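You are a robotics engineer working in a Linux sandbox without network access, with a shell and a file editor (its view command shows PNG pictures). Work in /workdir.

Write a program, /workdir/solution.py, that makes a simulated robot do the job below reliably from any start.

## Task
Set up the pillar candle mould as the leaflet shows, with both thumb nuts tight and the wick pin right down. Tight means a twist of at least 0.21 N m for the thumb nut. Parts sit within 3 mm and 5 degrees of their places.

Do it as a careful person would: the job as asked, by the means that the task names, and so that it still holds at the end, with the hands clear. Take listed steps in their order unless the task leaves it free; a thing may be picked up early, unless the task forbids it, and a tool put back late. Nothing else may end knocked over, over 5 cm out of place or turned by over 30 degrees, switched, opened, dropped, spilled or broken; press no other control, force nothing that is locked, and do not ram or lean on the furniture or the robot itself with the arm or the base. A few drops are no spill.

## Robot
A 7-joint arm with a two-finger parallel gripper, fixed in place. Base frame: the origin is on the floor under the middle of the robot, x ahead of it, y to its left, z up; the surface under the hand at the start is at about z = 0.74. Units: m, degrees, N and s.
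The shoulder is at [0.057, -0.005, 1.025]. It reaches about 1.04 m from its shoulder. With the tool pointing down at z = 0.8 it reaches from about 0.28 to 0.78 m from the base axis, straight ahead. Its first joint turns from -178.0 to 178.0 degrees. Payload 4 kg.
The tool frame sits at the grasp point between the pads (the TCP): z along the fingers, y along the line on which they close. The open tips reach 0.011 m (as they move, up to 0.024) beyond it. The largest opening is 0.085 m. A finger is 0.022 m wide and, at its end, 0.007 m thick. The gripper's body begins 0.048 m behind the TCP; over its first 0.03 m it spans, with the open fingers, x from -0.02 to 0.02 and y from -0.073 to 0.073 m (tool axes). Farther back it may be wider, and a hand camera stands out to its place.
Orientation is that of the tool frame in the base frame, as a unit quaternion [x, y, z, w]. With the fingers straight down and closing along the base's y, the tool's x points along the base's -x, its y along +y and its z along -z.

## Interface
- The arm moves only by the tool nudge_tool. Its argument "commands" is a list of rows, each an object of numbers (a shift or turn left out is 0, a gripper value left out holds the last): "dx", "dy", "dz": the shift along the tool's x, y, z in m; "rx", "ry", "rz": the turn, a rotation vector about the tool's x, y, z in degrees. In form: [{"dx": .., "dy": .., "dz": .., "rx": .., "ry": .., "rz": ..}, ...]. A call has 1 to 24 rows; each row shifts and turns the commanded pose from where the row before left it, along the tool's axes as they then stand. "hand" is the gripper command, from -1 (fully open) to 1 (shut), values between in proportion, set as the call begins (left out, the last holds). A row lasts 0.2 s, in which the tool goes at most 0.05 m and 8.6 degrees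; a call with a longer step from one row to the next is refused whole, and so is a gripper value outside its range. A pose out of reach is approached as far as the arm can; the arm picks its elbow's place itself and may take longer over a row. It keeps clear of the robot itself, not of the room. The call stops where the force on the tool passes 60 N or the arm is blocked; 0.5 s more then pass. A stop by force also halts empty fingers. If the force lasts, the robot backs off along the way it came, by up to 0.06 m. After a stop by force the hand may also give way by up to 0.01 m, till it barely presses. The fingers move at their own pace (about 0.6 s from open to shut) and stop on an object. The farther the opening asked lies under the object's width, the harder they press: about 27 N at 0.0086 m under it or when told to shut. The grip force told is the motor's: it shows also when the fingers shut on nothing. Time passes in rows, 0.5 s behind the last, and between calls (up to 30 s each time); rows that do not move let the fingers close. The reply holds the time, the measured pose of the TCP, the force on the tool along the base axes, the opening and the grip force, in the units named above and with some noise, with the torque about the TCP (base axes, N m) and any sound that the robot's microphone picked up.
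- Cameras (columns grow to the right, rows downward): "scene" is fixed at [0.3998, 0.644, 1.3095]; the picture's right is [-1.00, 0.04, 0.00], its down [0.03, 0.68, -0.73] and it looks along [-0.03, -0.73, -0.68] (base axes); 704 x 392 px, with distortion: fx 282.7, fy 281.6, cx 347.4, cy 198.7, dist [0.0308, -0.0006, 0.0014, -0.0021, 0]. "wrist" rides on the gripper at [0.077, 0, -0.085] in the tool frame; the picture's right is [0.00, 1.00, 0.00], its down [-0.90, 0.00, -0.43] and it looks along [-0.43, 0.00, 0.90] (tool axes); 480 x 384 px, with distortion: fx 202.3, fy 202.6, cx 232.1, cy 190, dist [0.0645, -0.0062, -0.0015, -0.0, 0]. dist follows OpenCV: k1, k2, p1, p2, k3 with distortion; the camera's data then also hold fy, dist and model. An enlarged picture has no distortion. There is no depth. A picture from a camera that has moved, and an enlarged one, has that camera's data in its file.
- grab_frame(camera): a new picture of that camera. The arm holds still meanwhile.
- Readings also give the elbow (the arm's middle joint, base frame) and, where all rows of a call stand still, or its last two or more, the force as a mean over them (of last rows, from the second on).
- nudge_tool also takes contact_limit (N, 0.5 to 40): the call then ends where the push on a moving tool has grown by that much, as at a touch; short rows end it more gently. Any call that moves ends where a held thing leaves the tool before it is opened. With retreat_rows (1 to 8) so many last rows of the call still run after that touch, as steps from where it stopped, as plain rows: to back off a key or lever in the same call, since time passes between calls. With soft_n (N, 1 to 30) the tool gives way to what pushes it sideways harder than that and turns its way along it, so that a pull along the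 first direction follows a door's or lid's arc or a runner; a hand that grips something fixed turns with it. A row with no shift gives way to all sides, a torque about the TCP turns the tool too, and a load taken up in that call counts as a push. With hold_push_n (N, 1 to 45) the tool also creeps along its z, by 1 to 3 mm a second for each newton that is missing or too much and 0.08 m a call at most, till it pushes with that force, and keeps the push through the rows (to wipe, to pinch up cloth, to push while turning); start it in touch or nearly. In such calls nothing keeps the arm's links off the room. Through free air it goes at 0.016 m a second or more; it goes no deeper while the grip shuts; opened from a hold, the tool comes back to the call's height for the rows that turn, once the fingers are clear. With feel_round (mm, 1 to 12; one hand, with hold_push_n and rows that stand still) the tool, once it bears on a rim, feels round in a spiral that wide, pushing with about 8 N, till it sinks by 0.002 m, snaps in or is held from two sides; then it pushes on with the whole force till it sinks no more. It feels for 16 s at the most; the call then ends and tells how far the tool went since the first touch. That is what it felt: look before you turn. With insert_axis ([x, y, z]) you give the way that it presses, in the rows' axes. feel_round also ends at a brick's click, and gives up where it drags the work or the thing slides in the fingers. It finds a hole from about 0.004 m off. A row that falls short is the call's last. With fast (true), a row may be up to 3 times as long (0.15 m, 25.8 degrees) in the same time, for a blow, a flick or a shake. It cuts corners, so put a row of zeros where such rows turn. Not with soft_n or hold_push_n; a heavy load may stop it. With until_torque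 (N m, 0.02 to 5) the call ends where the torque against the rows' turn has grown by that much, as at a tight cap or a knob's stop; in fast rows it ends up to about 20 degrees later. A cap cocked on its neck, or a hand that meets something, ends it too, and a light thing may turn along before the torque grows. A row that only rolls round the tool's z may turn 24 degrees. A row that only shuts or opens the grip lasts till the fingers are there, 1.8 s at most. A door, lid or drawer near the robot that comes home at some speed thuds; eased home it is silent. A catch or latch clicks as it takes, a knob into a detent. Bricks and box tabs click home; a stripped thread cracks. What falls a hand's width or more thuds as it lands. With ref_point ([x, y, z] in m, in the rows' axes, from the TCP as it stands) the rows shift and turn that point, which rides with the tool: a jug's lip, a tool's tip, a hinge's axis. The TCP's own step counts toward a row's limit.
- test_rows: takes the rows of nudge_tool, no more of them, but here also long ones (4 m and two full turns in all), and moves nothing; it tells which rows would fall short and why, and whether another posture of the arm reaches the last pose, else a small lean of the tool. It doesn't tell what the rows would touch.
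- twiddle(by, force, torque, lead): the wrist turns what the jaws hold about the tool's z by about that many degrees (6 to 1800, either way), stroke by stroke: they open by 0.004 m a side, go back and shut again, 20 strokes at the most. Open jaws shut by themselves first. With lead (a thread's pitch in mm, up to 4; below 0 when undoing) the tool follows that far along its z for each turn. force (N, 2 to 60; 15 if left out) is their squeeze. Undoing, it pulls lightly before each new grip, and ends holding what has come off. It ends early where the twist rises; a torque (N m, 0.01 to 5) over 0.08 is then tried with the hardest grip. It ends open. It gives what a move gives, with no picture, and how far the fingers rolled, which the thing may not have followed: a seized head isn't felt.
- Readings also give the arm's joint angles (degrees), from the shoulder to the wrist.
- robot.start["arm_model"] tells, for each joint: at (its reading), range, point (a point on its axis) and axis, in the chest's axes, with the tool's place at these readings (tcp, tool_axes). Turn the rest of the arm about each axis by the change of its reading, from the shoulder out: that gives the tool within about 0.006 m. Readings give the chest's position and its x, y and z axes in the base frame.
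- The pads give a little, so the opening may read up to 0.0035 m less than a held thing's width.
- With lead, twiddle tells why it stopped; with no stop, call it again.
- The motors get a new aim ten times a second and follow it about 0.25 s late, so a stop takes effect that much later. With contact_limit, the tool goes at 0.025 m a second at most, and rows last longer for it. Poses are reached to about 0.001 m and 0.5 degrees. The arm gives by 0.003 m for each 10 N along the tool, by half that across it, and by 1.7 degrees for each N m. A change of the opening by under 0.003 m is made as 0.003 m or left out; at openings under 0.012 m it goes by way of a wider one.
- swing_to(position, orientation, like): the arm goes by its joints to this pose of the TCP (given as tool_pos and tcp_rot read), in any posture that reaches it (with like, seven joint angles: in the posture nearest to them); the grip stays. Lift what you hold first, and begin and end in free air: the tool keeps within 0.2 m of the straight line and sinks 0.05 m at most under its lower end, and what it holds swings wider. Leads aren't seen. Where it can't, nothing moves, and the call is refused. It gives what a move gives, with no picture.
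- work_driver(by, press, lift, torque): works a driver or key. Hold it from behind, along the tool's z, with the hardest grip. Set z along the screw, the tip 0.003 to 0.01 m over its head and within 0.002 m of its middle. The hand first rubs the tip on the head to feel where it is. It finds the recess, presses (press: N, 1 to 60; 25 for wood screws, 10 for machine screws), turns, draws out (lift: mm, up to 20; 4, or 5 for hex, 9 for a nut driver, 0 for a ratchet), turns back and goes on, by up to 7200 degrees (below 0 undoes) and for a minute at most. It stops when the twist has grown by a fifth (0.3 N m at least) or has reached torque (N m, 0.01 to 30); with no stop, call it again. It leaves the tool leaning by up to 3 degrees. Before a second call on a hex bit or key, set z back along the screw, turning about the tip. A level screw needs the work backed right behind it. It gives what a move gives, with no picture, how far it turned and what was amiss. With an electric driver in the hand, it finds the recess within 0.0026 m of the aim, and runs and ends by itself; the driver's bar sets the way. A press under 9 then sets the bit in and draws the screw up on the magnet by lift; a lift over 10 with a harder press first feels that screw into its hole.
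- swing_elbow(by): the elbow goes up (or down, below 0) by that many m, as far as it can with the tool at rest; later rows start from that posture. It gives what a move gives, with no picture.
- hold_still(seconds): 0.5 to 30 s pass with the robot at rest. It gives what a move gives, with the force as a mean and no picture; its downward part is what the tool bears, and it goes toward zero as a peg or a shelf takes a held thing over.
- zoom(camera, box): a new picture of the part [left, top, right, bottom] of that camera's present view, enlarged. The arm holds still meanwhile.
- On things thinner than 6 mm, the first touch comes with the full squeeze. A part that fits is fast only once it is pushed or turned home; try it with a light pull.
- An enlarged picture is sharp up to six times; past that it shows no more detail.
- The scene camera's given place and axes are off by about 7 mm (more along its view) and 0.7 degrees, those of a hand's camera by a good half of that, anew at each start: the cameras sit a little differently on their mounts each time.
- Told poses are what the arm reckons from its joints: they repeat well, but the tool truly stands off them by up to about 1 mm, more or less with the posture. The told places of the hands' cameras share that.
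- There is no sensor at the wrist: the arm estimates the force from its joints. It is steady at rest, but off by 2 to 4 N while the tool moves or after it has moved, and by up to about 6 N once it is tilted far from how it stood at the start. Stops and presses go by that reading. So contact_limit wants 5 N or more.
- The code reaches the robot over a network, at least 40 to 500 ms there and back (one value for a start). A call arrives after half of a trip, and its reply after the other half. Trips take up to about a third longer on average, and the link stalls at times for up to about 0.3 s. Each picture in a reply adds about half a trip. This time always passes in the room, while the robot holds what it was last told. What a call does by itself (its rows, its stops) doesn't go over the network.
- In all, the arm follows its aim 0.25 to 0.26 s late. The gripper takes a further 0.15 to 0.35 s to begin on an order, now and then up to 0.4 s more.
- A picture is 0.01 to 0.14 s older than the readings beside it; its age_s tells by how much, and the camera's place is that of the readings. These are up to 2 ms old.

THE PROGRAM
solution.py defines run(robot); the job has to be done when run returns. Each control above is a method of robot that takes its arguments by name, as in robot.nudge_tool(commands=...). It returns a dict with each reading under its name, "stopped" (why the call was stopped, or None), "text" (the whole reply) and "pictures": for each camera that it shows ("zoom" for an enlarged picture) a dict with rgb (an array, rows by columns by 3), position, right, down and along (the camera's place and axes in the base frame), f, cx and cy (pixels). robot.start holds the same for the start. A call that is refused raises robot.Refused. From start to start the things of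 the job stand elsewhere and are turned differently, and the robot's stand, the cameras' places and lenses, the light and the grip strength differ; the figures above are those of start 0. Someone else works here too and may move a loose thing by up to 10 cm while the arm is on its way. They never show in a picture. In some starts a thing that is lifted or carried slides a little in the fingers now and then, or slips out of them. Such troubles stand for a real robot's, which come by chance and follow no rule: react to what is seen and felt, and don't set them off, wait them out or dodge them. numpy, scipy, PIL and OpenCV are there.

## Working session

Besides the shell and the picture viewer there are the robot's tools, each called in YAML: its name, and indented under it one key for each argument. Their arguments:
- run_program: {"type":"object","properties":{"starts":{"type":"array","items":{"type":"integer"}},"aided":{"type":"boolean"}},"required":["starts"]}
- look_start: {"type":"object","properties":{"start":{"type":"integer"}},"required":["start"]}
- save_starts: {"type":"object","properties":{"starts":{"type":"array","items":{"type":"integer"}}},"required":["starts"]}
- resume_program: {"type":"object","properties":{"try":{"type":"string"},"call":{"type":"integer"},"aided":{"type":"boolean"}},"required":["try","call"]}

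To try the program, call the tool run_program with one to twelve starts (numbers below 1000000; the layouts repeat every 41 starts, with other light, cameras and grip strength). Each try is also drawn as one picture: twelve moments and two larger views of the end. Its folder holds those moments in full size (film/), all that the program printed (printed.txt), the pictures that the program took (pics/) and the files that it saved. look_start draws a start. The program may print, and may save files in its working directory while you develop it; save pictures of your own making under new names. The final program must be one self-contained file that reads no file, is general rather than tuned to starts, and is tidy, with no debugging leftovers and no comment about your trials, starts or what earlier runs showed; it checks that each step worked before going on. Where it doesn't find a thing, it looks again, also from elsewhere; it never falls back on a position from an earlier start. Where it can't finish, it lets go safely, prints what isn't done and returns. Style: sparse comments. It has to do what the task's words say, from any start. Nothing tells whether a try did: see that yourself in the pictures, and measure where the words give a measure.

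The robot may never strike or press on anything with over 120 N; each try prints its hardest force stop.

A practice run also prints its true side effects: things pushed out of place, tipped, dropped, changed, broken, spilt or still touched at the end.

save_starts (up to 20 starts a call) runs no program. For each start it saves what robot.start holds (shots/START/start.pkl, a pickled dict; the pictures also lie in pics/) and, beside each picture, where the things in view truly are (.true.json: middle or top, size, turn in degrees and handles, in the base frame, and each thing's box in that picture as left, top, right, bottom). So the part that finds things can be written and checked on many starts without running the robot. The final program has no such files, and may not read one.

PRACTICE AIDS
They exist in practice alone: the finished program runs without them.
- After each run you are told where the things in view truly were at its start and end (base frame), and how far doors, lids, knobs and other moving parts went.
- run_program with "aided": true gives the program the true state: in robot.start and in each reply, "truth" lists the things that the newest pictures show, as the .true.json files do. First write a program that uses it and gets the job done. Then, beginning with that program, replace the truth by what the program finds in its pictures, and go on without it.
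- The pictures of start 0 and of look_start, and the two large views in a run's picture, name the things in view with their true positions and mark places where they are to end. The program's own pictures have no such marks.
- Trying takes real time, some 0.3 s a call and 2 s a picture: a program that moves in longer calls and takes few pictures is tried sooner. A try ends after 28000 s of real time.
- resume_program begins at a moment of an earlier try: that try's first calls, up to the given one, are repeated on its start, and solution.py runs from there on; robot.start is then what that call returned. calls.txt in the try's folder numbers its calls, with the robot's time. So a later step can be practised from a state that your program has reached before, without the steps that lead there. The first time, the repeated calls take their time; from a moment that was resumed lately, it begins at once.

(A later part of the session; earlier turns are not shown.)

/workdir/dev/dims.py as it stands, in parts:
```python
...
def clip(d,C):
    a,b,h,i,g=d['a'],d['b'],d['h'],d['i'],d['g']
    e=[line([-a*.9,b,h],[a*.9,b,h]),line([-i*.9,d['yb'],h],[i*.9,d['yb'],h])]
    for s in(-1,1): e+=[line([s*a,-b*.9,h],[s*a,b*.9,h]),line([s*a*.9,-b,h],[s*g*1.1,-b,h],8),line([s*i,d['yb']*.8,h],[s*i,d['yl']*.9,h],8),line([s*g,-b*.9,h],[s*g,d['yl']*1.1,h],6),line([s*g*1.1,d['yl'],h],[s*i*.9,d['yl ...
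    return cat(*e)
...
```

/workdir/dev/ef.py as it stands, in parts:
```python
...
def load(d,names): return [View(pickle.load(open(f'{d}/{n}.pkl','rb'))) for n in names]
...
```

View /workdir/dev/v.png

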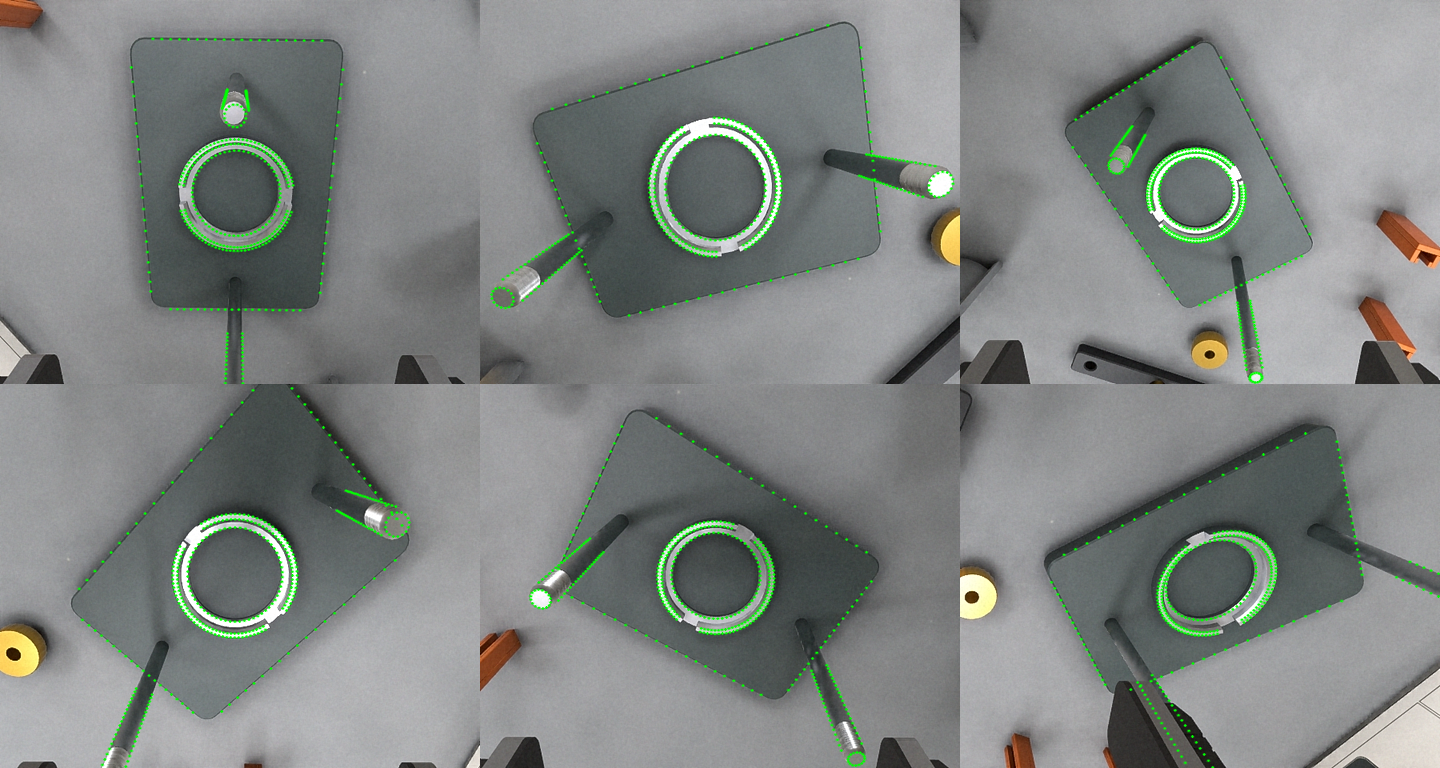

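```bash
cd /workdir; df -h . | tail -1; mkdir -p src; cat > src/10_geom.py <<'E'
"""Assembles the pillar candle mould: plug, halves, clips, collar, bridge, thumb nuts, wick pin.

Parts are found by fitting their edges to pictures of the wrist camera. Poses are 4x4 matrices in the base
frame; lengths are in m and angles in degrees, except in the part drawings, which are in mm.
"""
import itertools

import cv2
import numpy as np
from scipy.ndimage import gaussian_filter1d
from scipy.spatial.transform import Rotation

MM = 0.001
TABLE = 0.74
SHOULDER = np.array([0.06, 0.0, 1.025])
WRIST_TO_TCP = 0.309
FULL_OPENING = 0.085


def shift(x=0.0, y=0.0, z=0.0):
    T = np.eye(4)
    T[:3, 3] = x, y, z
    return T


def turn(axis, angle):
    T = np.eye(4)
    T[:3, :3] = Rotation.from_euler(axis, angle, degrees=True).as_matrix()
    return T


def twists(deltas):
    """Poses from rows of (shift, rotation vector in radians)."""
    deltas = np.atleast_2d(deltas)
    T = np.tile(np.eye(4), (len(deltas), 1, 1))
    T[:, :3, :3] = Rotation.from_rotvec(deltas[:, 3:]).as_matrix()
    T[:, :3, 3] = deltas[:, :3]
    return T


def inv(T):
    return np.linalg.inv(T)


def apply(T, points):
    return points @ T[:3, :3].T + T[:3, 3]


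def norm(v):
    return np.linalg.norm(v, axis=-1)


def wrap(angle):
    return (angle + 180) % 360 - 180


def heading(T):
    return np.degrees(np.arctan2(T[1, 0], T[0, 0]))


def lean(T):
    return np.degrees(np.arccos(min(1.0, abs(T[2, 2]))))


def angle_between(A, B):
    return np.degrees(Rotation.from_matrix(A[:3, :3].T @ B[:3, :3]).magnitude())


def apart(A, B):
    return norm(A[:2, 3] - B[:2, 3])


def azimuth(point):
    return np.degrees(np.arctan2(point[1] - SHOULDER[1], point[0] - SHOULDER[0]))


def raised(T, by):
    return shift(z=by) @ T


def hand_down(point, yaw):
    """Tool pose with the fingers straight down and the camera's side towards yaw."""
    return shift(*point) @ turn('z', yaw) @ turn('x', 180)


def roll(tool):
    """How far the camera's side is turned from pointing away from the robot: about the last joint's angle."""
    upright = Rotation.align_vectors([[0, 0, -1]], [tool[:3, 2]])[0].apply(tool[:3, 0])
    return wrap(np.degrees(np.arctan2(upright[1], upright[0])) - azimuth(wrist(tool)))


def wrist(tool):
    return tool[:3, 3] - WRIST_TO_TCP * tool[:3, 2]


def stretch(tool):
    return norm(wrist(tool) - SHOULDER)


def tip_reach(opening):
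    """How far the fingertips stand beyond the TCP at an opening."""
    return np.sqrt(0.05715 ** 2 - (opening / 2 - 0.005) ** 2) - 0.0321


E
cat > src/40_arm.py <<'E'
class Arm:
    """Moves the tool to absolute poses and keeps the newest readings."""

    def __init__(self, robot):
        self.robot = robot
        self.read(robot.start)
        self.aim = self.pose.copy()

    def read(self, reply):
        self.pose = shift(*reply['tool_pos'])
        self.pose[:3, :3] = Rotation.from_quat(reply['tcp_rot']).as_matrix()
        self.opening = reply['gripper_width']
        self.force = np.array(reply['force'])
        self.joints = reply['joint angles']
        self.reply = reply
        return reply

    def call(self, name, **options):
        """Runs a control after which the commanded pose is not known."""
        reply = self.read(getattr(self.robot, name)(**options))
        self.aim = self.pose.copy()
        return reply

    def path(self, start, goal, step):
        """Poses along a straight line, rolling the way round that the last joint allows."""
        first = roll(start)
        if abs(first) > 120 and first * self.joints[6] < 0:
            first -= 360 * np.sign(first)
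        spin = roll(goal) - first + azimuth(wrist(goal)) - azimuth(wrist(start))
        if angle_between(start, goal) < 30 and abs(spin) > 180:
            spin = wrap(spin)
        rest = Rotation.from_matrix((turn('z', spin) @ start)[:3, :3].T @ goal[:3, :3]).as_rotvec()
        way = goal[:3, 3] - start[:3, 3]
        count = int(max(1, np.ceil(norm(way) / step), np.ceil((abs(spin) + np.degrees(norm(rest))) / 8)))
        poses = []
        for part in np.arange(1, count + 1) / count:
            T = turn('z', spin * part) @ start @ twists(np.r_[0, 0, 0, rest * part])[0]
            T[:3, 3] = start[:3, 3] + way * part
            poses.append(T)
        return poses

    def follow(self, poses, **options):
        """Runs through the poses; returns why it stopped, or None."""
        for first in range(0, len(poses), 24):
            rows = []
            for T in poses[first:first + 24]:
                step = inv(self.aim) @ T
                values = np.r_[step[:3, 3], Rotation.from_matrix(step[:3, :3]).as_rotvec(degrees=True)]
                rows.append(dict(zip(('dx', 'dy', 'dz', 'rx', 'ry', 'rz'), values.tolist())))
                self.aim = T
            stopped = self.read(self.robot.nudge_tool(commands=rows, **options))['stopped']
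            miss = inv(self.aim) @ self.pose
            miss = np.r_[miss[:3, 3], Rotation.from_matrix(miss[:3, :3]).as_rotvec()]
            if stopped or 'hold_push_n' in options or 'soft_n' in options or norm(miss[:3]) > 0.01 or norm(miss[3:]) > 0.04:
                self.aim = self.pose.copy()
            elif 'contact_limit' not in options:
                self.aim = self.aim @ twists(0.35 * miss)[0]
            if stopped:
                return stopped
        return None

    def move(self, *goals, step=0.04, **options):
        poses = []
        for goal in goals:
            poses += self.path(poses[-1] if poses else self.aim, goal, step)
        return self.follow(poses, **options)

    def grip(self, opening):
        self.read(self.robot.nudge_tool(commands=[{}], hand=float(np.clip(1 - 2 * opening / FULL_OPENING, -1, 1))))
        return self.opening

    def unfold(self, goal):
        """Swings to a pose with the elbow on top."""
        posture = [azimuth(wrist(goal)), 20, 0, 80, 0, 80, roll(goal)]
        self.call('swing_to', position=goal[:3, 3].tolist(), like=[float(q) for q in posture],
                  orientation=Rotation.from_matrix(goal[:3, :3]).as_quat().tolist())


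E
cat > dev/wrap.py <<'E'


# ---- development recorder
import pickle as _pk
class _Rec:
    def __init__(s, robot):
        s._r=robot; s.start=robot.start; s.Refused=robot.Refused; s.log=[('start',{},s._strip(robot.start))]
    def _strip(s,rep):
        r=dict(rep); r['pictures']={k:{a:b for a,b in p.items() if a!='rgb'} for k,p in rep.get('pictures',{}).items()}
        for k in('scene','wrist'): r.pop(k,None)
        return r
    def __getattr__(s,name):
        def f(**kw):
            try: rep=getattr(s._r,name)(**kw)
            except s.Refused as e:
                s.log.append((name,kw,str(e))); raise
            s.log.append((name,kw,s._strip(rep))); return rep
        return f
_run=run
def run(robot):
    rec=_Rec(robot)
    globals()['REC']=rec
    try: _run(rec)
    finally: _pk.dump(rec.log,open('log.pkl','wb'))
E
cat > dev/t_survey.py <<'E'
def run(robot):
    arm=Arm(robot)
    def station(a,r,rel,z=1.0):
        return hand_down(SHOULDER*[1,1,0]+[r*np.cos(np.radians(a)),r*np.sin(np.radians(a)),z],a+rel)
    side=1 if arm.joints[6]>0 else -1
    angles=np.arange(-30,76,15)*1.0
    angles=angles if side>0 else angles[::-1]-20
    for i,a in enumerate(angles):
        T=station(a,0.54,90*side)
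        if i==0: arm.unfold(T)
        else: arm.move(T)
        for box in([0,10,256,215],[224,10,480,215]): robot.zoom(camera='wrist',box=box)
    print(arm.joints,arm.reply['time_s'])
E
cat src/10_geom.py src/40_arm.py dev/t_survey.py dev/wrap.py > solution.py
```

```text
/dev/vda        252G  1.6G   80G   2% /
```

run_program:
  starts: [1,2,3,4,5,8,10,11,13,14,17,19]

```text
start 1: the program ran to its end; ended at 16 s after 24 calls; force stops 0; side effects: none; picture: runs/006_start1/film.png
truly, at the start (base frame, m): mould foot middle [0.546, 0.119, 0.81], turned -13.0 degrees; mould plug middle [0.385, 0.36, 0.751], turned 35.0 degrees; mould half middle [0.5, 0.274, 0.78], turned 106.0 degrees; mould clip middle [0.532, 0.006, 0.77], turned -97.0 degrees; mould half middle [0.495, 0.359, 0.78], turned -69.0 degrees; mould clip middle [0.589, -0.076, 0.77], turned -72.0 degrees; pouring collar middle [0.358, 0.15, 0.75], turned 85.0 degrees; mould bridge middle [0.424, 0.155, 0.751], turned -94.0 degrees; wick pin middle [0.682, -0.127, 0.81], turned -104.0 degrees; thumb nut middle [0.341, -0.016, 0.748], turned 27.0 degrees; thumb nut middle [0.539, -0.047, 0.748], turned -132.0 degrees; pin block middle [0.682, -0.129, 0.76], turned -104.0 degrees; brown wax layer middle [0.65, -0.4, 0.748], turned -90.0 degrees; cream wax layer middle [0.735, -0.4, 0.746], turned -90.0 degrees
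truly, at the end (base frame, m): mould foot middle [0.546, 0.119, 0.81], turned -13.0 degrees; mould plug middle [0.385, 0.36, 0.751], turned 35.0 degrees; mould half middle [0.5, 0.274, 0.78], turned 106.0 degrees; mould clip middle [0.532, 0.006, 0.77], turned -97.0 degrees; mould half middle [0.495, 0.359, 0.78], turned -69.0 degrees; mould clip middle [0.589, -0.076, 0.77], turned -72.0 degrees; pouring collar middle [0.358, 0.15, 0.75], turned 85.0 degrees; mould bridge middle [0.424, 0.155, 0.751], turned -94.0 degrees; wick pin middle [0.682, -0.127, 0.81], turned -104.0 degrees; thumb nut middle [0.341, -0.016, 0.748], turned 27.0 degrees; thumb nut middle [0.539, -0.047, 0.748], turned -132.0 degrees; brown wax layer middle [0.65, -0.4, 0.748], turned -90.0 degrees; cream wax layer middle [0.735, -0.4, 0.746], turned -90.0 degrees
[-29.4, 36.8, 39.9, 69.3, -22.8, 81.6, -73.3] 16.3

start 2: the program ran to its end; ended at 22 s after 24 calls; force stops 0; side effects: none; picture: runs/006_start2/film.png
truly, at the start (base frame, m): mould foot middle [0.516, 0.15, 0.81], turned -87.0 degrees; mould plug middle [0.623, 0.113, 0.751], turned 66.0 degrees; mould half middle [0.41, 0.295, 0.78], turned 141.0 degrees; mould clip middle [0.665, 0.018, 0.77], turned -118.0 degrees; mould half middle [0.544, 0.395, 0.78], turned 141.0 degrees; mould clip middle [0.514, -0.088, 0.77], turned -107.0 degrees; pouring collar middle [0.626, 0.279, 0.75], turned -100.0 degrees; mould bridge middle [0.42, 0.157, 0.751], turned -98.0 degrees; wick pin middle [0.518, 0.01, 0.81], turned -91.0 degrees; thumb nut middle [0.362, 0.024, 0.748], turned 119.0 degrees; thumb nut middle [0.438, -0.061, 0.748], turned -25.0 degrees; pin block middle [0.519, 0.009, 0.76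], turned -91.0 degrees
truly, at the end (base frame, m): mould foot middle [0.516, 0.15, 0.81], turned -87.0 degrees; mould plug middle [0.623, 0.113, 0.751], turned 66.0 degrees; mould half middle [0.41, 0.295, 0.78], turned 141.0 degrees; mould clip middle [0.665, 0.018, 0.77], turned -118.0 degrees; mould half middle [0.544, 0.395, 0.78], turned 141.0 degrees; mould clip middle [0.514, -0.088, 0.77], turned -107.0 degrees; pouring collar middle [0.626, 0.279, 0.75], turned -100.0 degrees; mould bridge middle [0.42, 0.157, 0.751], turned -98.0 degrees; wick pin middle [0.518, 0.01, 0.81], turned -91.0 degrees; thumb nut middle [0.362, 0.024, 0.748], turned 119.0 degrees; thumb nut middle [0.438, -0.061, 0.748], turned -25.0 degrees
[59.0, 37.0, -30.9, 67.6, 18.3, 80.1, 77.2] 20.7

start 3: the program ran to its end; ended at 15 s after 24 calls; force stops 0; side effects: none; picture: runs/006_start3/film.png
truly, at the start (base frame, m): mould foot middle [0.508, 0.269, 0.81], turned -88.0 degrees; mould plug middle [0.637, 0.364, 0.751], turned 158.0 degrees; mould half middle [0.653, 0.101, 0.78], turned -75.0 degrees; mould clip middle [0.694, 0.238, 0.77], turned -66.0 degrees; mould half middle [0.342, 0.326, 0.78], turned 84.0 degrees; mould clip middle [0.563, 0.094, 0.77], turned -113.0 degrees; pouring collar middle [0.493, 0.432, 0.75], turned 26.0 degrees; mould bridge middle [0.42, 0.25, 0.751], turned -90.0 degrees; wick pin middle [0.524, 0.006, 0.81], turned -92.0 degrees; thumb nut middle [0.389, 0.108, 0.748], turned 34.0 degrees; thumb nut middle [0.446, 0.051, 0.748], turned 30.0 degrees
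truly, at the end (base frame, m): mould foot middle [0.508, 0.269, 0.81], turned -88.0 degrees; mould plug middle [0.637, 0.364, 0.751], turned 158.0 degrees; mould half middle [0.653, 0.101, 0.78], turned -75.0 degrees; mould clip middle [0.694, 0.238, 0.77], turned -66.0 degrees; mould half middle [0.342, 0.326, 0.78], turned 84.0 degrees; mould clip middle [0.563, 0.094, 0.77], turned -113.0 degrees; pouring collar middle [0.493, 0.432, 0.75], turned 26.0 degrees; mould bridge middle [0.42, 0.25, 0.751], turned -90.0 degrees; wick pin middle [0.524, 0.006, 0.81], turned -92.0 degrees; thumb nut middle [0.389, 0.108, 0.748], turned 34.0 degrees; thumb nut middle [0.446, 0.051, 0.748], turned 30.0 degrees
[59.2, 37.0, -30.6, 67.6, 18.0, 80.1, 77.1] 15.0

start 4: the program ran to its end; ended at 15 s after 24 calls; force stops 0; side effects: none; picture: runs/006_start4/film.png
truly, at the start (base frame, m): mould foot middle [0.723, 0.071, 0.81], turned 138.0 degrees; mould plug middle [0.538, 0.273, 0.751], turned -60.0 degrees; mould half middle [0.84, 0.236, 0.78], turned -42.0 degrees; mould clip middle [0.659, -0.052, 0.77], turned -126.0 degrees; mould half middle [0.471, 0.181, 0.78], turned -62.0 degrees; mould clip middle [0.657, -0.106, 0.77], turned -60.0 degrees; pouring collar middle [0.631, 0.211, 0.75], turned -94.0 degrees; mould bridge middle [0.472, 0.061, 0.751], turned -58.0 degrees; wick pin middle [0.644, -0.234, 0.81], turned -125.0 degrees; thumb nut middle [0.515, -0.153, 0.748], turned -14.0 degrees; thumb nut middle [0.585, -0.053, 0.748], turned -140.0 degrees
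truly, at the end (base frame, m): mould foot middle [0.723, 0.071, 0.81], turned 138.0 degrees; mould plug middle [0.538, 0.273, 0.751], turned -60.0 degrees; mould half middle [0.84, 0.236, 0.78], turned -42.0 degrees; mould clip middle [0.659, -0.052, 0.77], turned -126.0 degrees; mould half middle [0.471, 0.181, 0.78], turned -62.0 degrees; mould clip middle [0.657, -0.106, 0.77], turned -60.0 degrees; pouring collar middle [0.631, 0.211, 0.75], turned -94.0 degrees; mould bridge middle [0.472, 0.061, 0.751], turned -58.0 degrees; wick pin middle [0.644, -0.234, 0.81], turned -125.0 degrees; thumb nut middle [0.515, -0.153, 0.748], turned -14.0 degrees; thumb nut middle [0.585, -0.053, 0.748], turned -140.0 degrees
[59.0, 37.0, -31.0, 67.8, 18.6, 79.9, 76.9] 14.5

start 5: the program ran to its end; ended at 23 s after 24 calls; force stops 0; side effects: none; picture: runs/006_start5/film.png
truly, at the start (base frame, m): mould foot middle [0.473, 0.226, 0.81], turned -87.0 degrees; mould plug middle [0.603, 0.32, 0.751], turned 96.0 degrees; mould half middle [0.626, 0.409, 0.78], turned 36.0 degrees; mould clip middle [0.542, 0.07, 0.77], turned -81.0 degrees; mould half middle [0.614, 0.099, 0.78], turned 111.0 degrees; mould clip middle [0.411, -0.003, 0.77], turned -100.0 degrees; pouring collar middle [0.48, 0.368, 0.75], turned -76.0 degrees; mould bridge middle [0.328, 0.244, 0.751], turned -108.0 degrees; wick pin middle [0.489, -0.115, 0.81], turned -101.0 degrees; thumb nut middle [0.39, 0.05, 0.748], turned 119.0 degrees; thumb nut middle [0.469, 0.03, 0.748], turned -120.0 degrees; pin block middle [0.49, -0.117, 0.76], turned -101.0 degrees
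truly, at the end (base frame, m): mould foot middle [0.473, 0.226, 0.81], turned -87.0 degrees; mould plug middle [0.603, 0.32, 0.751], turned 96.0 degrees; mould half middle [0.626, 0.409, 0.78], turned 36.0 degrees; mould clip middle [0.542, 0.07, 0.77], turned -81.0 degrees; mould half middle [0.614, 0.099, 0.78], turned 111.0 degrees; mould clip middle [0.411, -0.003, 0.77], turned -100.0 degrees; pouring collar middle [0.48, 0.368, 0.75], turned -76.0 degrees; mould bridge middle [0.328, 0.244, 0.751], turned -108.0 degrees; wick pin middle [0.489, -0.115, 0.81], turned -101.0 degrees; thumb nut middle [0.39, 0.05, 0.748], turned 119.0 degrees; thumb nut middle [0.469, 0.03, 0.748], turned -120.0 degrees
[58.7, 37.1, -31.7, 67.7, 18.8, 80.0, 76.8] 22.0

start 8: the program ran to its end; ended at 16 s after 24 calls; force stops 0; side effects: none; picture: runs/006_start8/film.png
truly, at the start (base frame, m): mould foot middle [0.731, 0.217, 0.81], turned -91.0 degrees; mould plug middle [0.542, -0.1, 0.751], turned -19.0 degrees; mould half middle [0.611, 0.276, 0.78], turned -105.0 degrees; mould clip middle [0.597, 0.027, 0.77], turned -121.0 degrees; mould half middle [0.711, 0.369, 0.78], turned -47.0 degrees; mould clip middle [0.574, -0.012, 0.77], turned -101.0 degrees; pouring collar middle [0.486, 0.304, 0.75], turned -143.0 degrees; mould bridge middle [0.557, 0.152, 0.751], turned -65.0 degrees; wick pin middle [0.68, -0.152, 0.81], turned -57.0 degrees; thumb nut middle [0.535, 0.035, 0.748], turned 53.0 degrees; thumb nut middle [0.739, 0.026, 0.748], turned -118.0 degrees; pin block middle [0.682, -0.153, 0.76], turned -57.0 degrees; brown wax layer middle [0.75, -0.4, 0.748], turned -90.0 degrees
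truly, at the end (base frame, m): mould foot middle [0.731, 0.217, 0.81], turned -91.0 degrees; mould plug middle [0.542, -0.1, 0.751], turned -19.0 degrees; mould half middle [0.611, 0.276, 0.78], turned -105.0 degrees; mould clip middle [0.597, 0.027, 0.77], turned -121.0 degrees; mould half middle [0.711, 0.369, 0.78], turned -47.0 degrees; mould clip middle [0.574, -0.012, 0.77], turned -101.0 degrees; pouring collar middle [0.486, 0.304, 0.75], turned -143.0 degrees; mould bridge middle [0.557, 0.152, 0.751], turned -65.0 degrees; wick pin middle [0.68, -0.152, 0.81], turned -57.0 degrees; thumb nut middle [0.535, 0.035, 0.748], turned 53.0 degrees; thumb nut middle [0.739, 0.026, 0.748], turned -118.0 degrees; brown wax layer middle [0.75, -0.4, 0.748], turned -90.0 degrees; pin block middle [0.682, -0.153, 0.76], turned -57.0 degrees
[-29.2, 36.7, 40.3, 69.6, -23.1, 81.4, -72.9] 15.8

start 10: the program ran to its end; ended at 22 s after 24 calls; force stops 0; side effects: none; picture: runs/006_start10/film.png
truly, at the start (base frame, m): mould foot middle [0.644, 0.371, 0.81], turned -39.0 degrees; mould plug middle [0.702, 0.132, 0.751], turned 87.0 degrees; mould half middle [0.423, 0.241, 0.78], turned -157.0 degrees; mould clip middle [0.598, 0.107, 0.77], turned -68.0 degrees; mould half middle [0.417, 0.357, 0.78], turned 122.0 degrees; mould clip middle [0.703, 0.05, 0.77], turned -117.0 degrees; pouring collar middle [0.431, 0.466, 0.75], turned -126.0 degrees; mould bridge middle [0.508, 0.245, 0.751], turned -92.0 degrees; wick pin middle [0.67, -0.1, 0.81], turned -115.0 degrees; thumb nut middle [0.553, 0.115, 0.748], turned 70.0 degrees; thumb nut middle [0.644, 0.169, 0.748], turned 176.0 degrees
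truly, at the end (base frame, m): mould foot middle [0.644, 0.371, 0.81], turned -39.0 degrees; mould plug middle [0.702, 0.132, 0.751], turned 87.0 degrees; mould half middle [0.423, 0.241, 0.78], turned -157.0 degrees; mould clip middle [0.598, 0.107, 0.77], turned -68.0 degrees; mould half middle [0.417, 0.357, 0.78], turned 122.0 degrees; mould clip middle [0.703, 0.05, 0.77], turned -117.0 degrees; pouring collar middle [0.431, 0.466, 0.75], turned -126.0 degrees; mould bridge middle [0.508, 0.245, 0.751], turned -92.0 degrees; wick pin middle [0.67, -0.1, 0.81], turned -115.0 degrees; thumb nut middle [0.553, 0.115, 0.748], turned 70.0 degrees; thumb nut middle [0.644, 0.169, 0.748], turned 176.0 degrees
[59.1, 36.8, -30.5, 67.7, 18.1, 79.7, 77.4] 21.1

start 11: the program ran to its end; ended at 18 s after 24 calls; force stops 0; side effects: none; picture: runs/006_start11/film.png
truly, at the start (base frame, m): mould foot middle [0.423, -0.181, 0.81], turned 81.0 degrees; mould plug middle [0.458, 0.25, 0.751], turned 166.0 degrees; mould half middle [0.598, 0.156, 0.78], turned -36.0 degrees; mould clip middle [0.635, 0.075, 0.77], turned -78.0 degrees; mould half middle [0.595, 0.265, 0.78], turned -160.0 degrees; mould clip middle [0.476, -0.041, 0.77], turned -91.0 degrees; pouring collar middle [0.342, 0.21, 0.75], turned -132.0 degrees; mould bridge middle [0.486, 0.104, 0.751], turned -69.0 degrees; wick pin middle [0.572, -0.213, 0.81], turned -105.0 degrees; thumb nut middle [0.397, 0.021, 0.748], turned -139.0 degrees; thumb nut middle [0.574, 0.069, 0.748], turned 97.0 degrees
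truly, at the end (base frame, m): mould foot middle [0.423, -0.181, 0.81], turned 81.0 degrees; mould plug middle [0.458, 0.25, 0.751], turned 166.0 degrees; mould half middle [0.598, 0.156, 0.78], turned -36.0 degrees; mould clip middle [0.635, 0.075, 0.77], turned -78.0 degrees; mould half middle [0.595, 0.265, 0.78], turned -160.0 degrees; mould clip middle [0.476, -0.041, 0.77], turned -91.0 degrees; pouring collar middle [0.342, 0.21, 0.75], turned -132.0 degrees; mould bridge middle [0.486, 0.104, 0.751], turned -69.0 degrees; wick pin middle [0.572, -0.213, 0.81], turned -105.0 degrees; thumb nut middle [0.397, 0.021, 0.748], turned -139.0 degrees; thumb nut middle [0.574, 0.069, 0.748], turned 97.0 degrees
[59.3, 36.8, -30.1, 67.9, 17.8, 79.7, 77.4] 17.5

start 13: the program ran to its end; ended at 23 s after 24 calls; force stops 0; side effects: none; picture: runs/006_start13/film.png
truly, at the start (base frame, m): mould foot middle [0.669, 0.151, 0.81], turned 3.0 degrees; mould plug middle [0.533, 0.349, 0.751], turned -150.0 degrees; mould half middle [0.407, 0.139, 0.78], turned -140.0 degrees; mould clip middle [0.525, 0.034, 0.77], turned -122.0 degrees; mould half middle [0.618, 0.319, 0.78], turned 1.0 degrees; mould clip middle [0.756, 0.063, 0.77], turned -104.0 degrees; pouring collar middle [0.426, 0.286, 0.75], turned 169.0 degrees; mould bridge middle [0.507, 0.158, 0.751], turned -61.0 degrees; wick pin middle [0.531, -0.164, 0.81], turned -115.0 degrees; thumb nut middle [0.431, 0.033, 0.748], turned -62.0 degrees; thumb nut middle [0.577, 0.003, 0.748], turned 62.0 degrees
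truly, at the end (base frame, m): mould foot middle [0.669, 0.151, 0.81], turned 3.0 degrees; mould plug middle [0.533, 0.349, 0.751], turned -150.0 degrees; mould half middle [0.407, 0.139, 0.78], turned -140.0 degrees; mould clip middle [0.525, 0.034, 0.77], turned -122.0 degrees; mould half middle [0.618, 0.319, 0.78], turned 1.0 degrees; mould clip middle [0.756, 0.063, 0.77], turned -104.0 degrees; pouring collar middle [0.426, 0.286, 0.75], turned 169.0 degrees; mould bridge middle [0.507, 0.158, 0.751], turned -61.0 degrees; wick pin middle [0.531, -0.164, 0.81], turned -115.0 degrees; thumb nut middle [0.431, 0.033, 0.748], turned -62.0 degrees; thumb nut middle [0.577, 0.003, 0.748], turned 62.0 degrees
[59.0, 36.8, -30.6, 67.8, 18.1, 79.8, 77.2] 22.1

start 14: the program ran to its end; ended at 16 s after 24 calls; force stops 0; side effects: none; picture: runs/006_start14/film.png
truly, at the start (base frame, m): mould foot middle [0.47, 0.188, 0.81], turned -88.0 degrees; mould plug middle [0.347, 0.328, 0.751], turned 0.0 degrees; mould half middle [0.613, 0.096, 0.78], turned 18.0 degrees; mould clip middle [0.546, 0.009, 0.77], turned -100.0 degrees; mould half middle [0.618, 0.201, 0.78], turned -117.0 degrees; mould clip middle [0.486, 0.016, 0.77], turned -69.0 degrees; pouring collar middle [0.53, 0.343, 0.75], turned 86.0 degrees; mould bridge middle [0.374, 0.148, 0.751], turned -95.0 degrees; wick pin middle [0.5, -0.11, 0.81], turned -122.0 degrees; thumb nut middle [0.314, 0.137, 0.748], turned -39.0 degrees; thumb nut middle [0.439, 0.047, 0.748], turned 63.0 degrees; pin block middle [0.5, -0.112, 0.76], turned -122.0 degrees; leaflet middle [0.803, 0.091, 0.873], turned -97.0 degrees
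truly, at the end (base frame, m): mould foot middle [0.47, 0.188, 0.81], turned -88.0 degrees; mould plug middle [0.347, 0.328, 0.751], turned 0.0 degrees; mould half middle [0.613, 0.096, 0.78], turned 18.0 degrees; mould clip middle [0.546, 0.009, 0.77], turned -100.0 degrees; mould half middle [0.618, 0.201, 0.78], turned -117.0 degrees; mould clip middle [0.486, 0.016, 0.77], turned -69.0 degrees; pouring collar middle [0.53, 0.343, 0.75], turned 86.0 degrees; mould bridge middle [0.374, 0.148, 0.751], turned -95.0 degrees; wick pin middle [0.5, -0.11, 0.81], turned -122.0 degrees; thumb nut middle [0.314, 0.137, 0.748], turned -39.0 degrees; thumb nut middle [0.439, 0.047, 0.748], turned 63.0 degrees
[58.9, 36.9, -31.0, 67.6, 18.2, 80.1, 77.4] 15.5

start 17: the program ran to its end; ended at 17 s after 24 calls; force stops 0; side effects: none; picture: runs/006_start17/film.png
truly, at the start (base frame, m): mould foot middle [0.683, 0.226, 0.81], turned 87.0 degrees; mould plug middle [0.471, 0.375, 0.751], turned -129.0 degrees; mould half middle [0.434, 0.138, 0.78], turned -180.0 degrees; mould clip middle [0.789, 0.108, 0.77], turned -75.0 degrees; mould half middle [0.689, 0.385, 0.78], turned 27.0 degrees; mould clip middle [0.727, 0.086, 0.77], turned -53.0 degrees; pouring collar middle [0.467, 0.28, 0.75], turned 77.0 degrees; mould bridge middle [0.553, 0.15, 0.751], turned -106.0 degrees; wick pin middle [0.641, -0.066, 0.81], turned -114.0 degrees; thumb nut middle [0.452, 0.022, 0.748], turned -101.0 degrees; thumb nut middle [0.624, 0.034, 0.748], turned -73.0 degrees; pin block middle [0.641, -0.067, 0.76], turned -114.0 degrees
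truly, at the end (base frame, m): mould foot middle [0.683, 0.226, 0.81], turned 87.0 degrees; mould plug middle [0.471, 0.375, 0.751], turned -129.0 degrees; mould half middle [0.434, 0.138, 0.78], turned -180.0 degrees; mould clip middle [0.789, 0.108, 0.77], turned -75.0 degrees; mould half middle [0.689, 0.385, 0.78], turned 27.0 degrees; mould clip middle [0.727, 0.086, 0.77], turned -53.0 degrees; pouring collar middle [0.467, 0.28, 0.75], turned 77.0 degrees; mould bridge middle [0.553, 0.15, 0.751], turned -106.0 degrees; wick pin middle [0.641, -0.066, 0.81], turned -114.0 degrees; thumb nut middle [0.452, 0.022, 0.748], turned -101.0 degrees; thumb nut middle [0.624, 0.034, 0.748], turned -73.0 degrees
[58.9, 36.9, -30.9, 67.8, 18.2, 79.7, 77.4] 16.5

start 19: the program ran to its end; ended at 19 s after 24 calls; force stops 0; side effects: none; picture: runs/006_start19/film.png
truly, at the start (base frame, m): mould foot middle [0.636, 0.066, 0.81], turned 172.0 degrees; mould plug middle [0.48, 0.19, 0.751], turned -173.0 degrees; mould half middle [0.363, 0.215, 0.78], turned 23.0 degrees; mould clip middle [0.576, -0.027, 0.77], turned -59.0 degrees; mould half middle [0.549, 0.24, 0.78], turned 0.0 degrees; mould clip middle [0.625, -0.035, 0.77], turned -99.0 degrees; pouring collar middle [0.393, 0.326, 0.75], turned 9.0 degrees; mould bridge middle [0.432, 0.003, 0.751], turned -110.0 degrees; wick pin middle [0.682, -0.053, 0.81], turned -81.0 degrees; thumb nut middle [0.475, 0.127, 0.748], turned -78.0 degrees; thumb nut middle [0.509, -0.095, 0.748], turned 148.0 degrees; brown wax layer middle [0.65, -0.45, 0.748], turned -90.0 degrees; pin block middle [0.683, -0.054, 0.76], turned -81.0 degrees; cream wax layer middle [0.735, -0.45,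 0.746], turned -90.0 degrees
truly, at the end (base frame, m): mould foot middle [0.636, 0.066, 0.81], turned 172.0 degrees; mould plug middle [0.48, 0.19, 0.751], turned -173.0 degrees; mould half middle [0.363, 0.215, 0.78], turned 23.0 degrees; mould clip middle [0.576, -0.027, 0.77], turned -59.0 degrees; mould half middle [0.549, 0.24, 0.78], turned 0.0 degrees; mould clip middle [0.625, -0.035, 0.77], turned -99.0 degrees; pouring collar middle [0.393, 0.326, 0.75], turned 9.0 degrees; mould bridge middle [0.432, 0.003, 0.751], turned -110.0 degrees; wick pin middle [0.682, -0.053, 0.81], turned -81.0 degrees; thumb nut middle [0.475, 0.127, 0.748], turned -78.0 degrees; thumb nut middle [0.509, -0.095, 0.748], turned 148.0 degrees; brown wax layer middle [0.65, -0.45, 0.748], turned -90.0 degrees; cream wax layer middle [0.735, -0.45, 0.746], turned -90.0 degrees
[-28.8, 36.9, 41.2, 69.7, -23.7, 81.5, -72.5] 18.4
```

```bash
cd /workdir; cat > dev/rp.py <<'E'
import pickle,cv2,json,glob,numpy as np,sys
def loadlog(d):
    log=pickle.load(open(d+'/log.pkl','rb'))
    return log
def pic_of(d,log,i):
    name,kw,rep=log[i]
    for k,p in rep['pictures'].items():
        if k=='scene' and i==0: continue
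        p=dict(p); p['rgb']=cv2.imread(f'{d}/pics/{i:03d}_{k}.png')[:,:,::-1].copy(); return p
def truth(s):
    t={}
    for c in('scene','wrist'):
        for th in json.load(open(f'/workdir/shots/{s%41}/pics/000_{c}.true.json'))['things']: t[(th['name'],tuple(th['centre']))]=th
    return list(t.values())
E
cd dev; python3 - <<'E'
from rp import *
ims=[]
for s,idx in((1,(8,9,11)),(4,(11,12,14)),(5,(17,18,20)),(13,(14,15,17))):
    d=f'../runs/006_start{s}'; log=loadlog(d)
    ims.append(np.hstack([pic_of(d,log,i)['rgb'][:384,:480,::-1] for i in idx]))
print(pic_of(d,log,14)['rgb'].shape)
cv2.imwrite('v.png',np.vstack(ims))
E
```

```text
[ WARN:0@0.007] global loadsave.cpp:275 findDecoder imread_('../runs/006_start1/pics/008_zoom.png'): can't open/read file: check file path/integrity
Traceback (most recent call last):
  File "<stdin>", line 5, in <module>
  File "/workdir/dev/rp.py", line 9, in pic_of
    p=dict(p); p['rgb']=cv2.imread(f'{d}/pics/{i:03d}_{k}.png')[:,:,::-1].copy(); return p
                        ~~~~~~~~~~~~~~~~~~~~~~~~~~~~~~~~~~~~~~~^^^^^^^^^^
TypeError: 'NoneType' object is not subscriptable
```

View /workdir/dev/v.png

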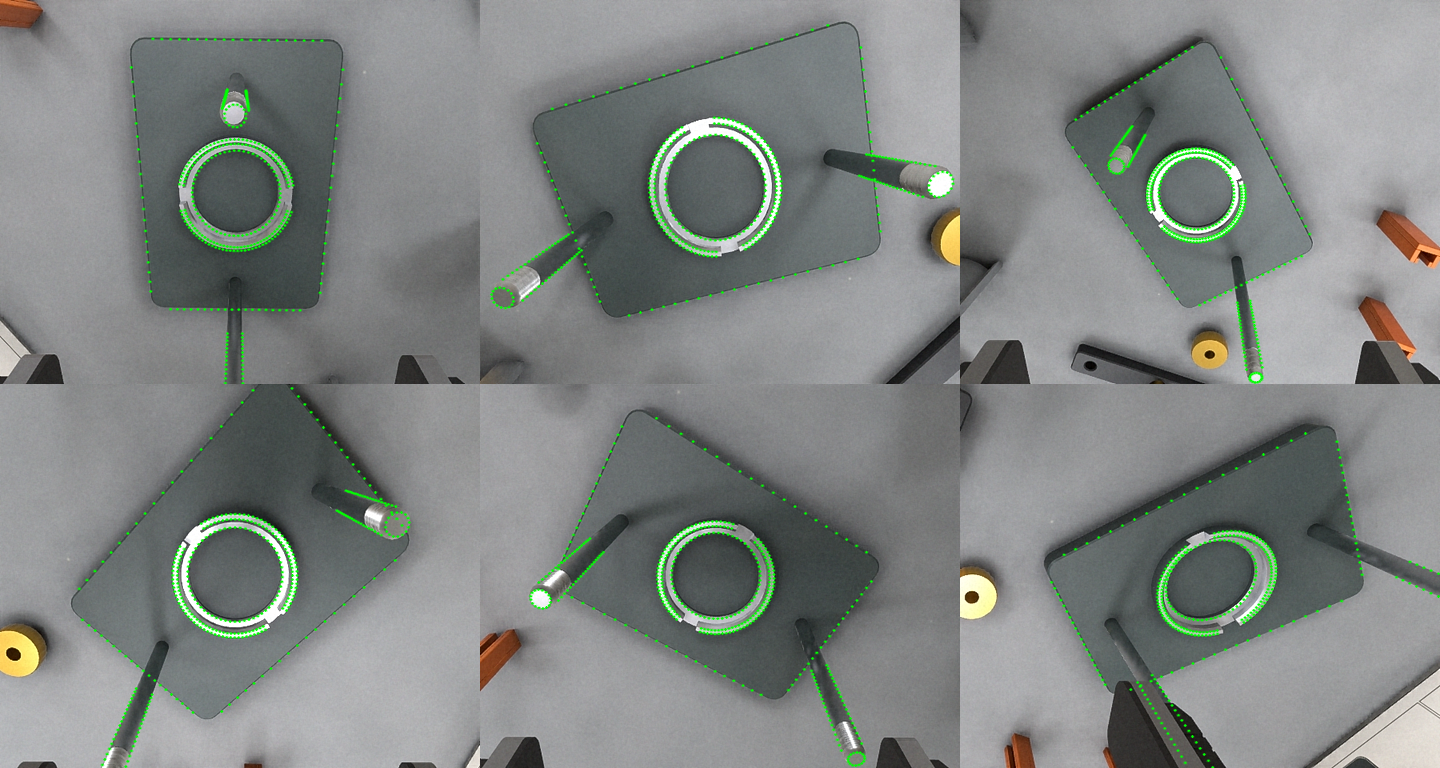

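```bash
cd /workdir; ls runs/006_start1 runs/006_start1/pics runs/006_start2/pics | tr '\n' ' '; ls runs/005_start0/pics | wc -l
```

```text
runs/006_start1: calls.txt film film.png log.pkl pics printed.txt solution.py  runs/006_start1/pics: 000_scene.json 000_scene.png 000_wrist.json 000_wrist.png 002_zoom.json 002_zoom.png 003_zoom.json 003_zoom.png 006_zoom.json 006_zoom.png 007_zoom.json 007_zoom.png 009_zoom.json 009_zoom.png 010_zoom.json 010_zoom.png 012_zoom.json 012_zoom.png 013_zoom.json 013_zoom.png 016_zoom.json 016_zoom.png 017_zoom.json 017_zoom.png 019_zoom.json 019_zoom.png 020_zoom.json 020_zoom.png 022_zoom.json 022_zoom.png 023_zoom.json 023_zoom.png 026_zoom.json 026_zoom.png 027_zoom.json 027_zoom.png  runs/006_start2/pics: 000_scene.json 000_scene.png 000_wrist.json 000_wrist.png 002_zoom.json 002_zoom.png 003_zoom.json 003_zoom.png 006_zoom.json 006_zoom.png 007_zoom.json 007_zoom.png 009_zoom.json 009_zoom.png 010_zoom.json 010_zoom.png 012_zoom.json 012_zoom.png 014_zoom.json 014_zoom.png 016_zoom.json 016_zoom.png 017_zoom.json 017_zoom.png 019_zoom.json 019_zoom.png 020_zoom.json 020_zoom.png 023_zoom.json 023_zoom.png 024_zoom.json 024_zoom.png 026_zoom.json 026_zoom.png 027_zoom.json 027_zoom.png 136
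```

```bash
cd /workdir/dev; cat ../runs/006_start1/calls.txt | head -8; cat > rp.py <<'E'
import pickle,cv2,json,glob,numpy as np,sys,os
def loadlog(d):
    log=pickle.load(open(d+'/log.pkl','rb'))
    files=sorted((f for f in glob.glob(d+'/pics/*.png') if int(os.path.basename(f).split('_')[0])>0),key=lambda f:int(os.path.basename(f).split('_')[0]))
    k=0
    for i,(name,kw,rep) in enumerate(log):
        if isinstance(rep,str): continue
        for c,p in rep['pictures'].items():
            if i==0: p['file']=f'{d}/pics/000_{c}.png'
            elif k<len(files): p['file']=files[k]; k+=1
    return log
def rgb(p):
    p=dict(p); p['rgb']=cv2.imread(p['file'])[:,:,::-1].copy(); return p
def pics(log): return [rgb(p) for n,k,r in log[1:] if not isinstance(r,str) for p in r['pictures'].values()]
def truth(s):
    t={}
    for c in('scene','wrist'):
        for th in json.load(open(f'/workdir/shots/{s%41}/pics/000_{c}.true.json'))['things']: t[(th['name'],tuple(th['centre']))]=th
    return list(t.values())
E
python3 - <<'E'
from rp import *
ims=[]
for s,idx in((1,(4,5,7,9)),(4,(6,7,9,10)),(5,(8,9,10,11))):
    P=pics(loadlog(f'../runs/006_start{s}'))
    ims.append(np.hstack([P[i]['rgb'][:384,:480,::-1] for i in idx]))
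print(P[0]['rgb'].shape)
cv2.imwrite('v.png',np.vstack(ims))
E
```

```text
1 3.7 s swing_to
2 3.8 s zoom
3 3.9 s zoom
4 5.3 s nudge_tool
5 5.3 s zoom
6 5.4 s zoom
7 7.5 s nudge_tool
8 7.6 s zoom
(384, 480, 3)
```

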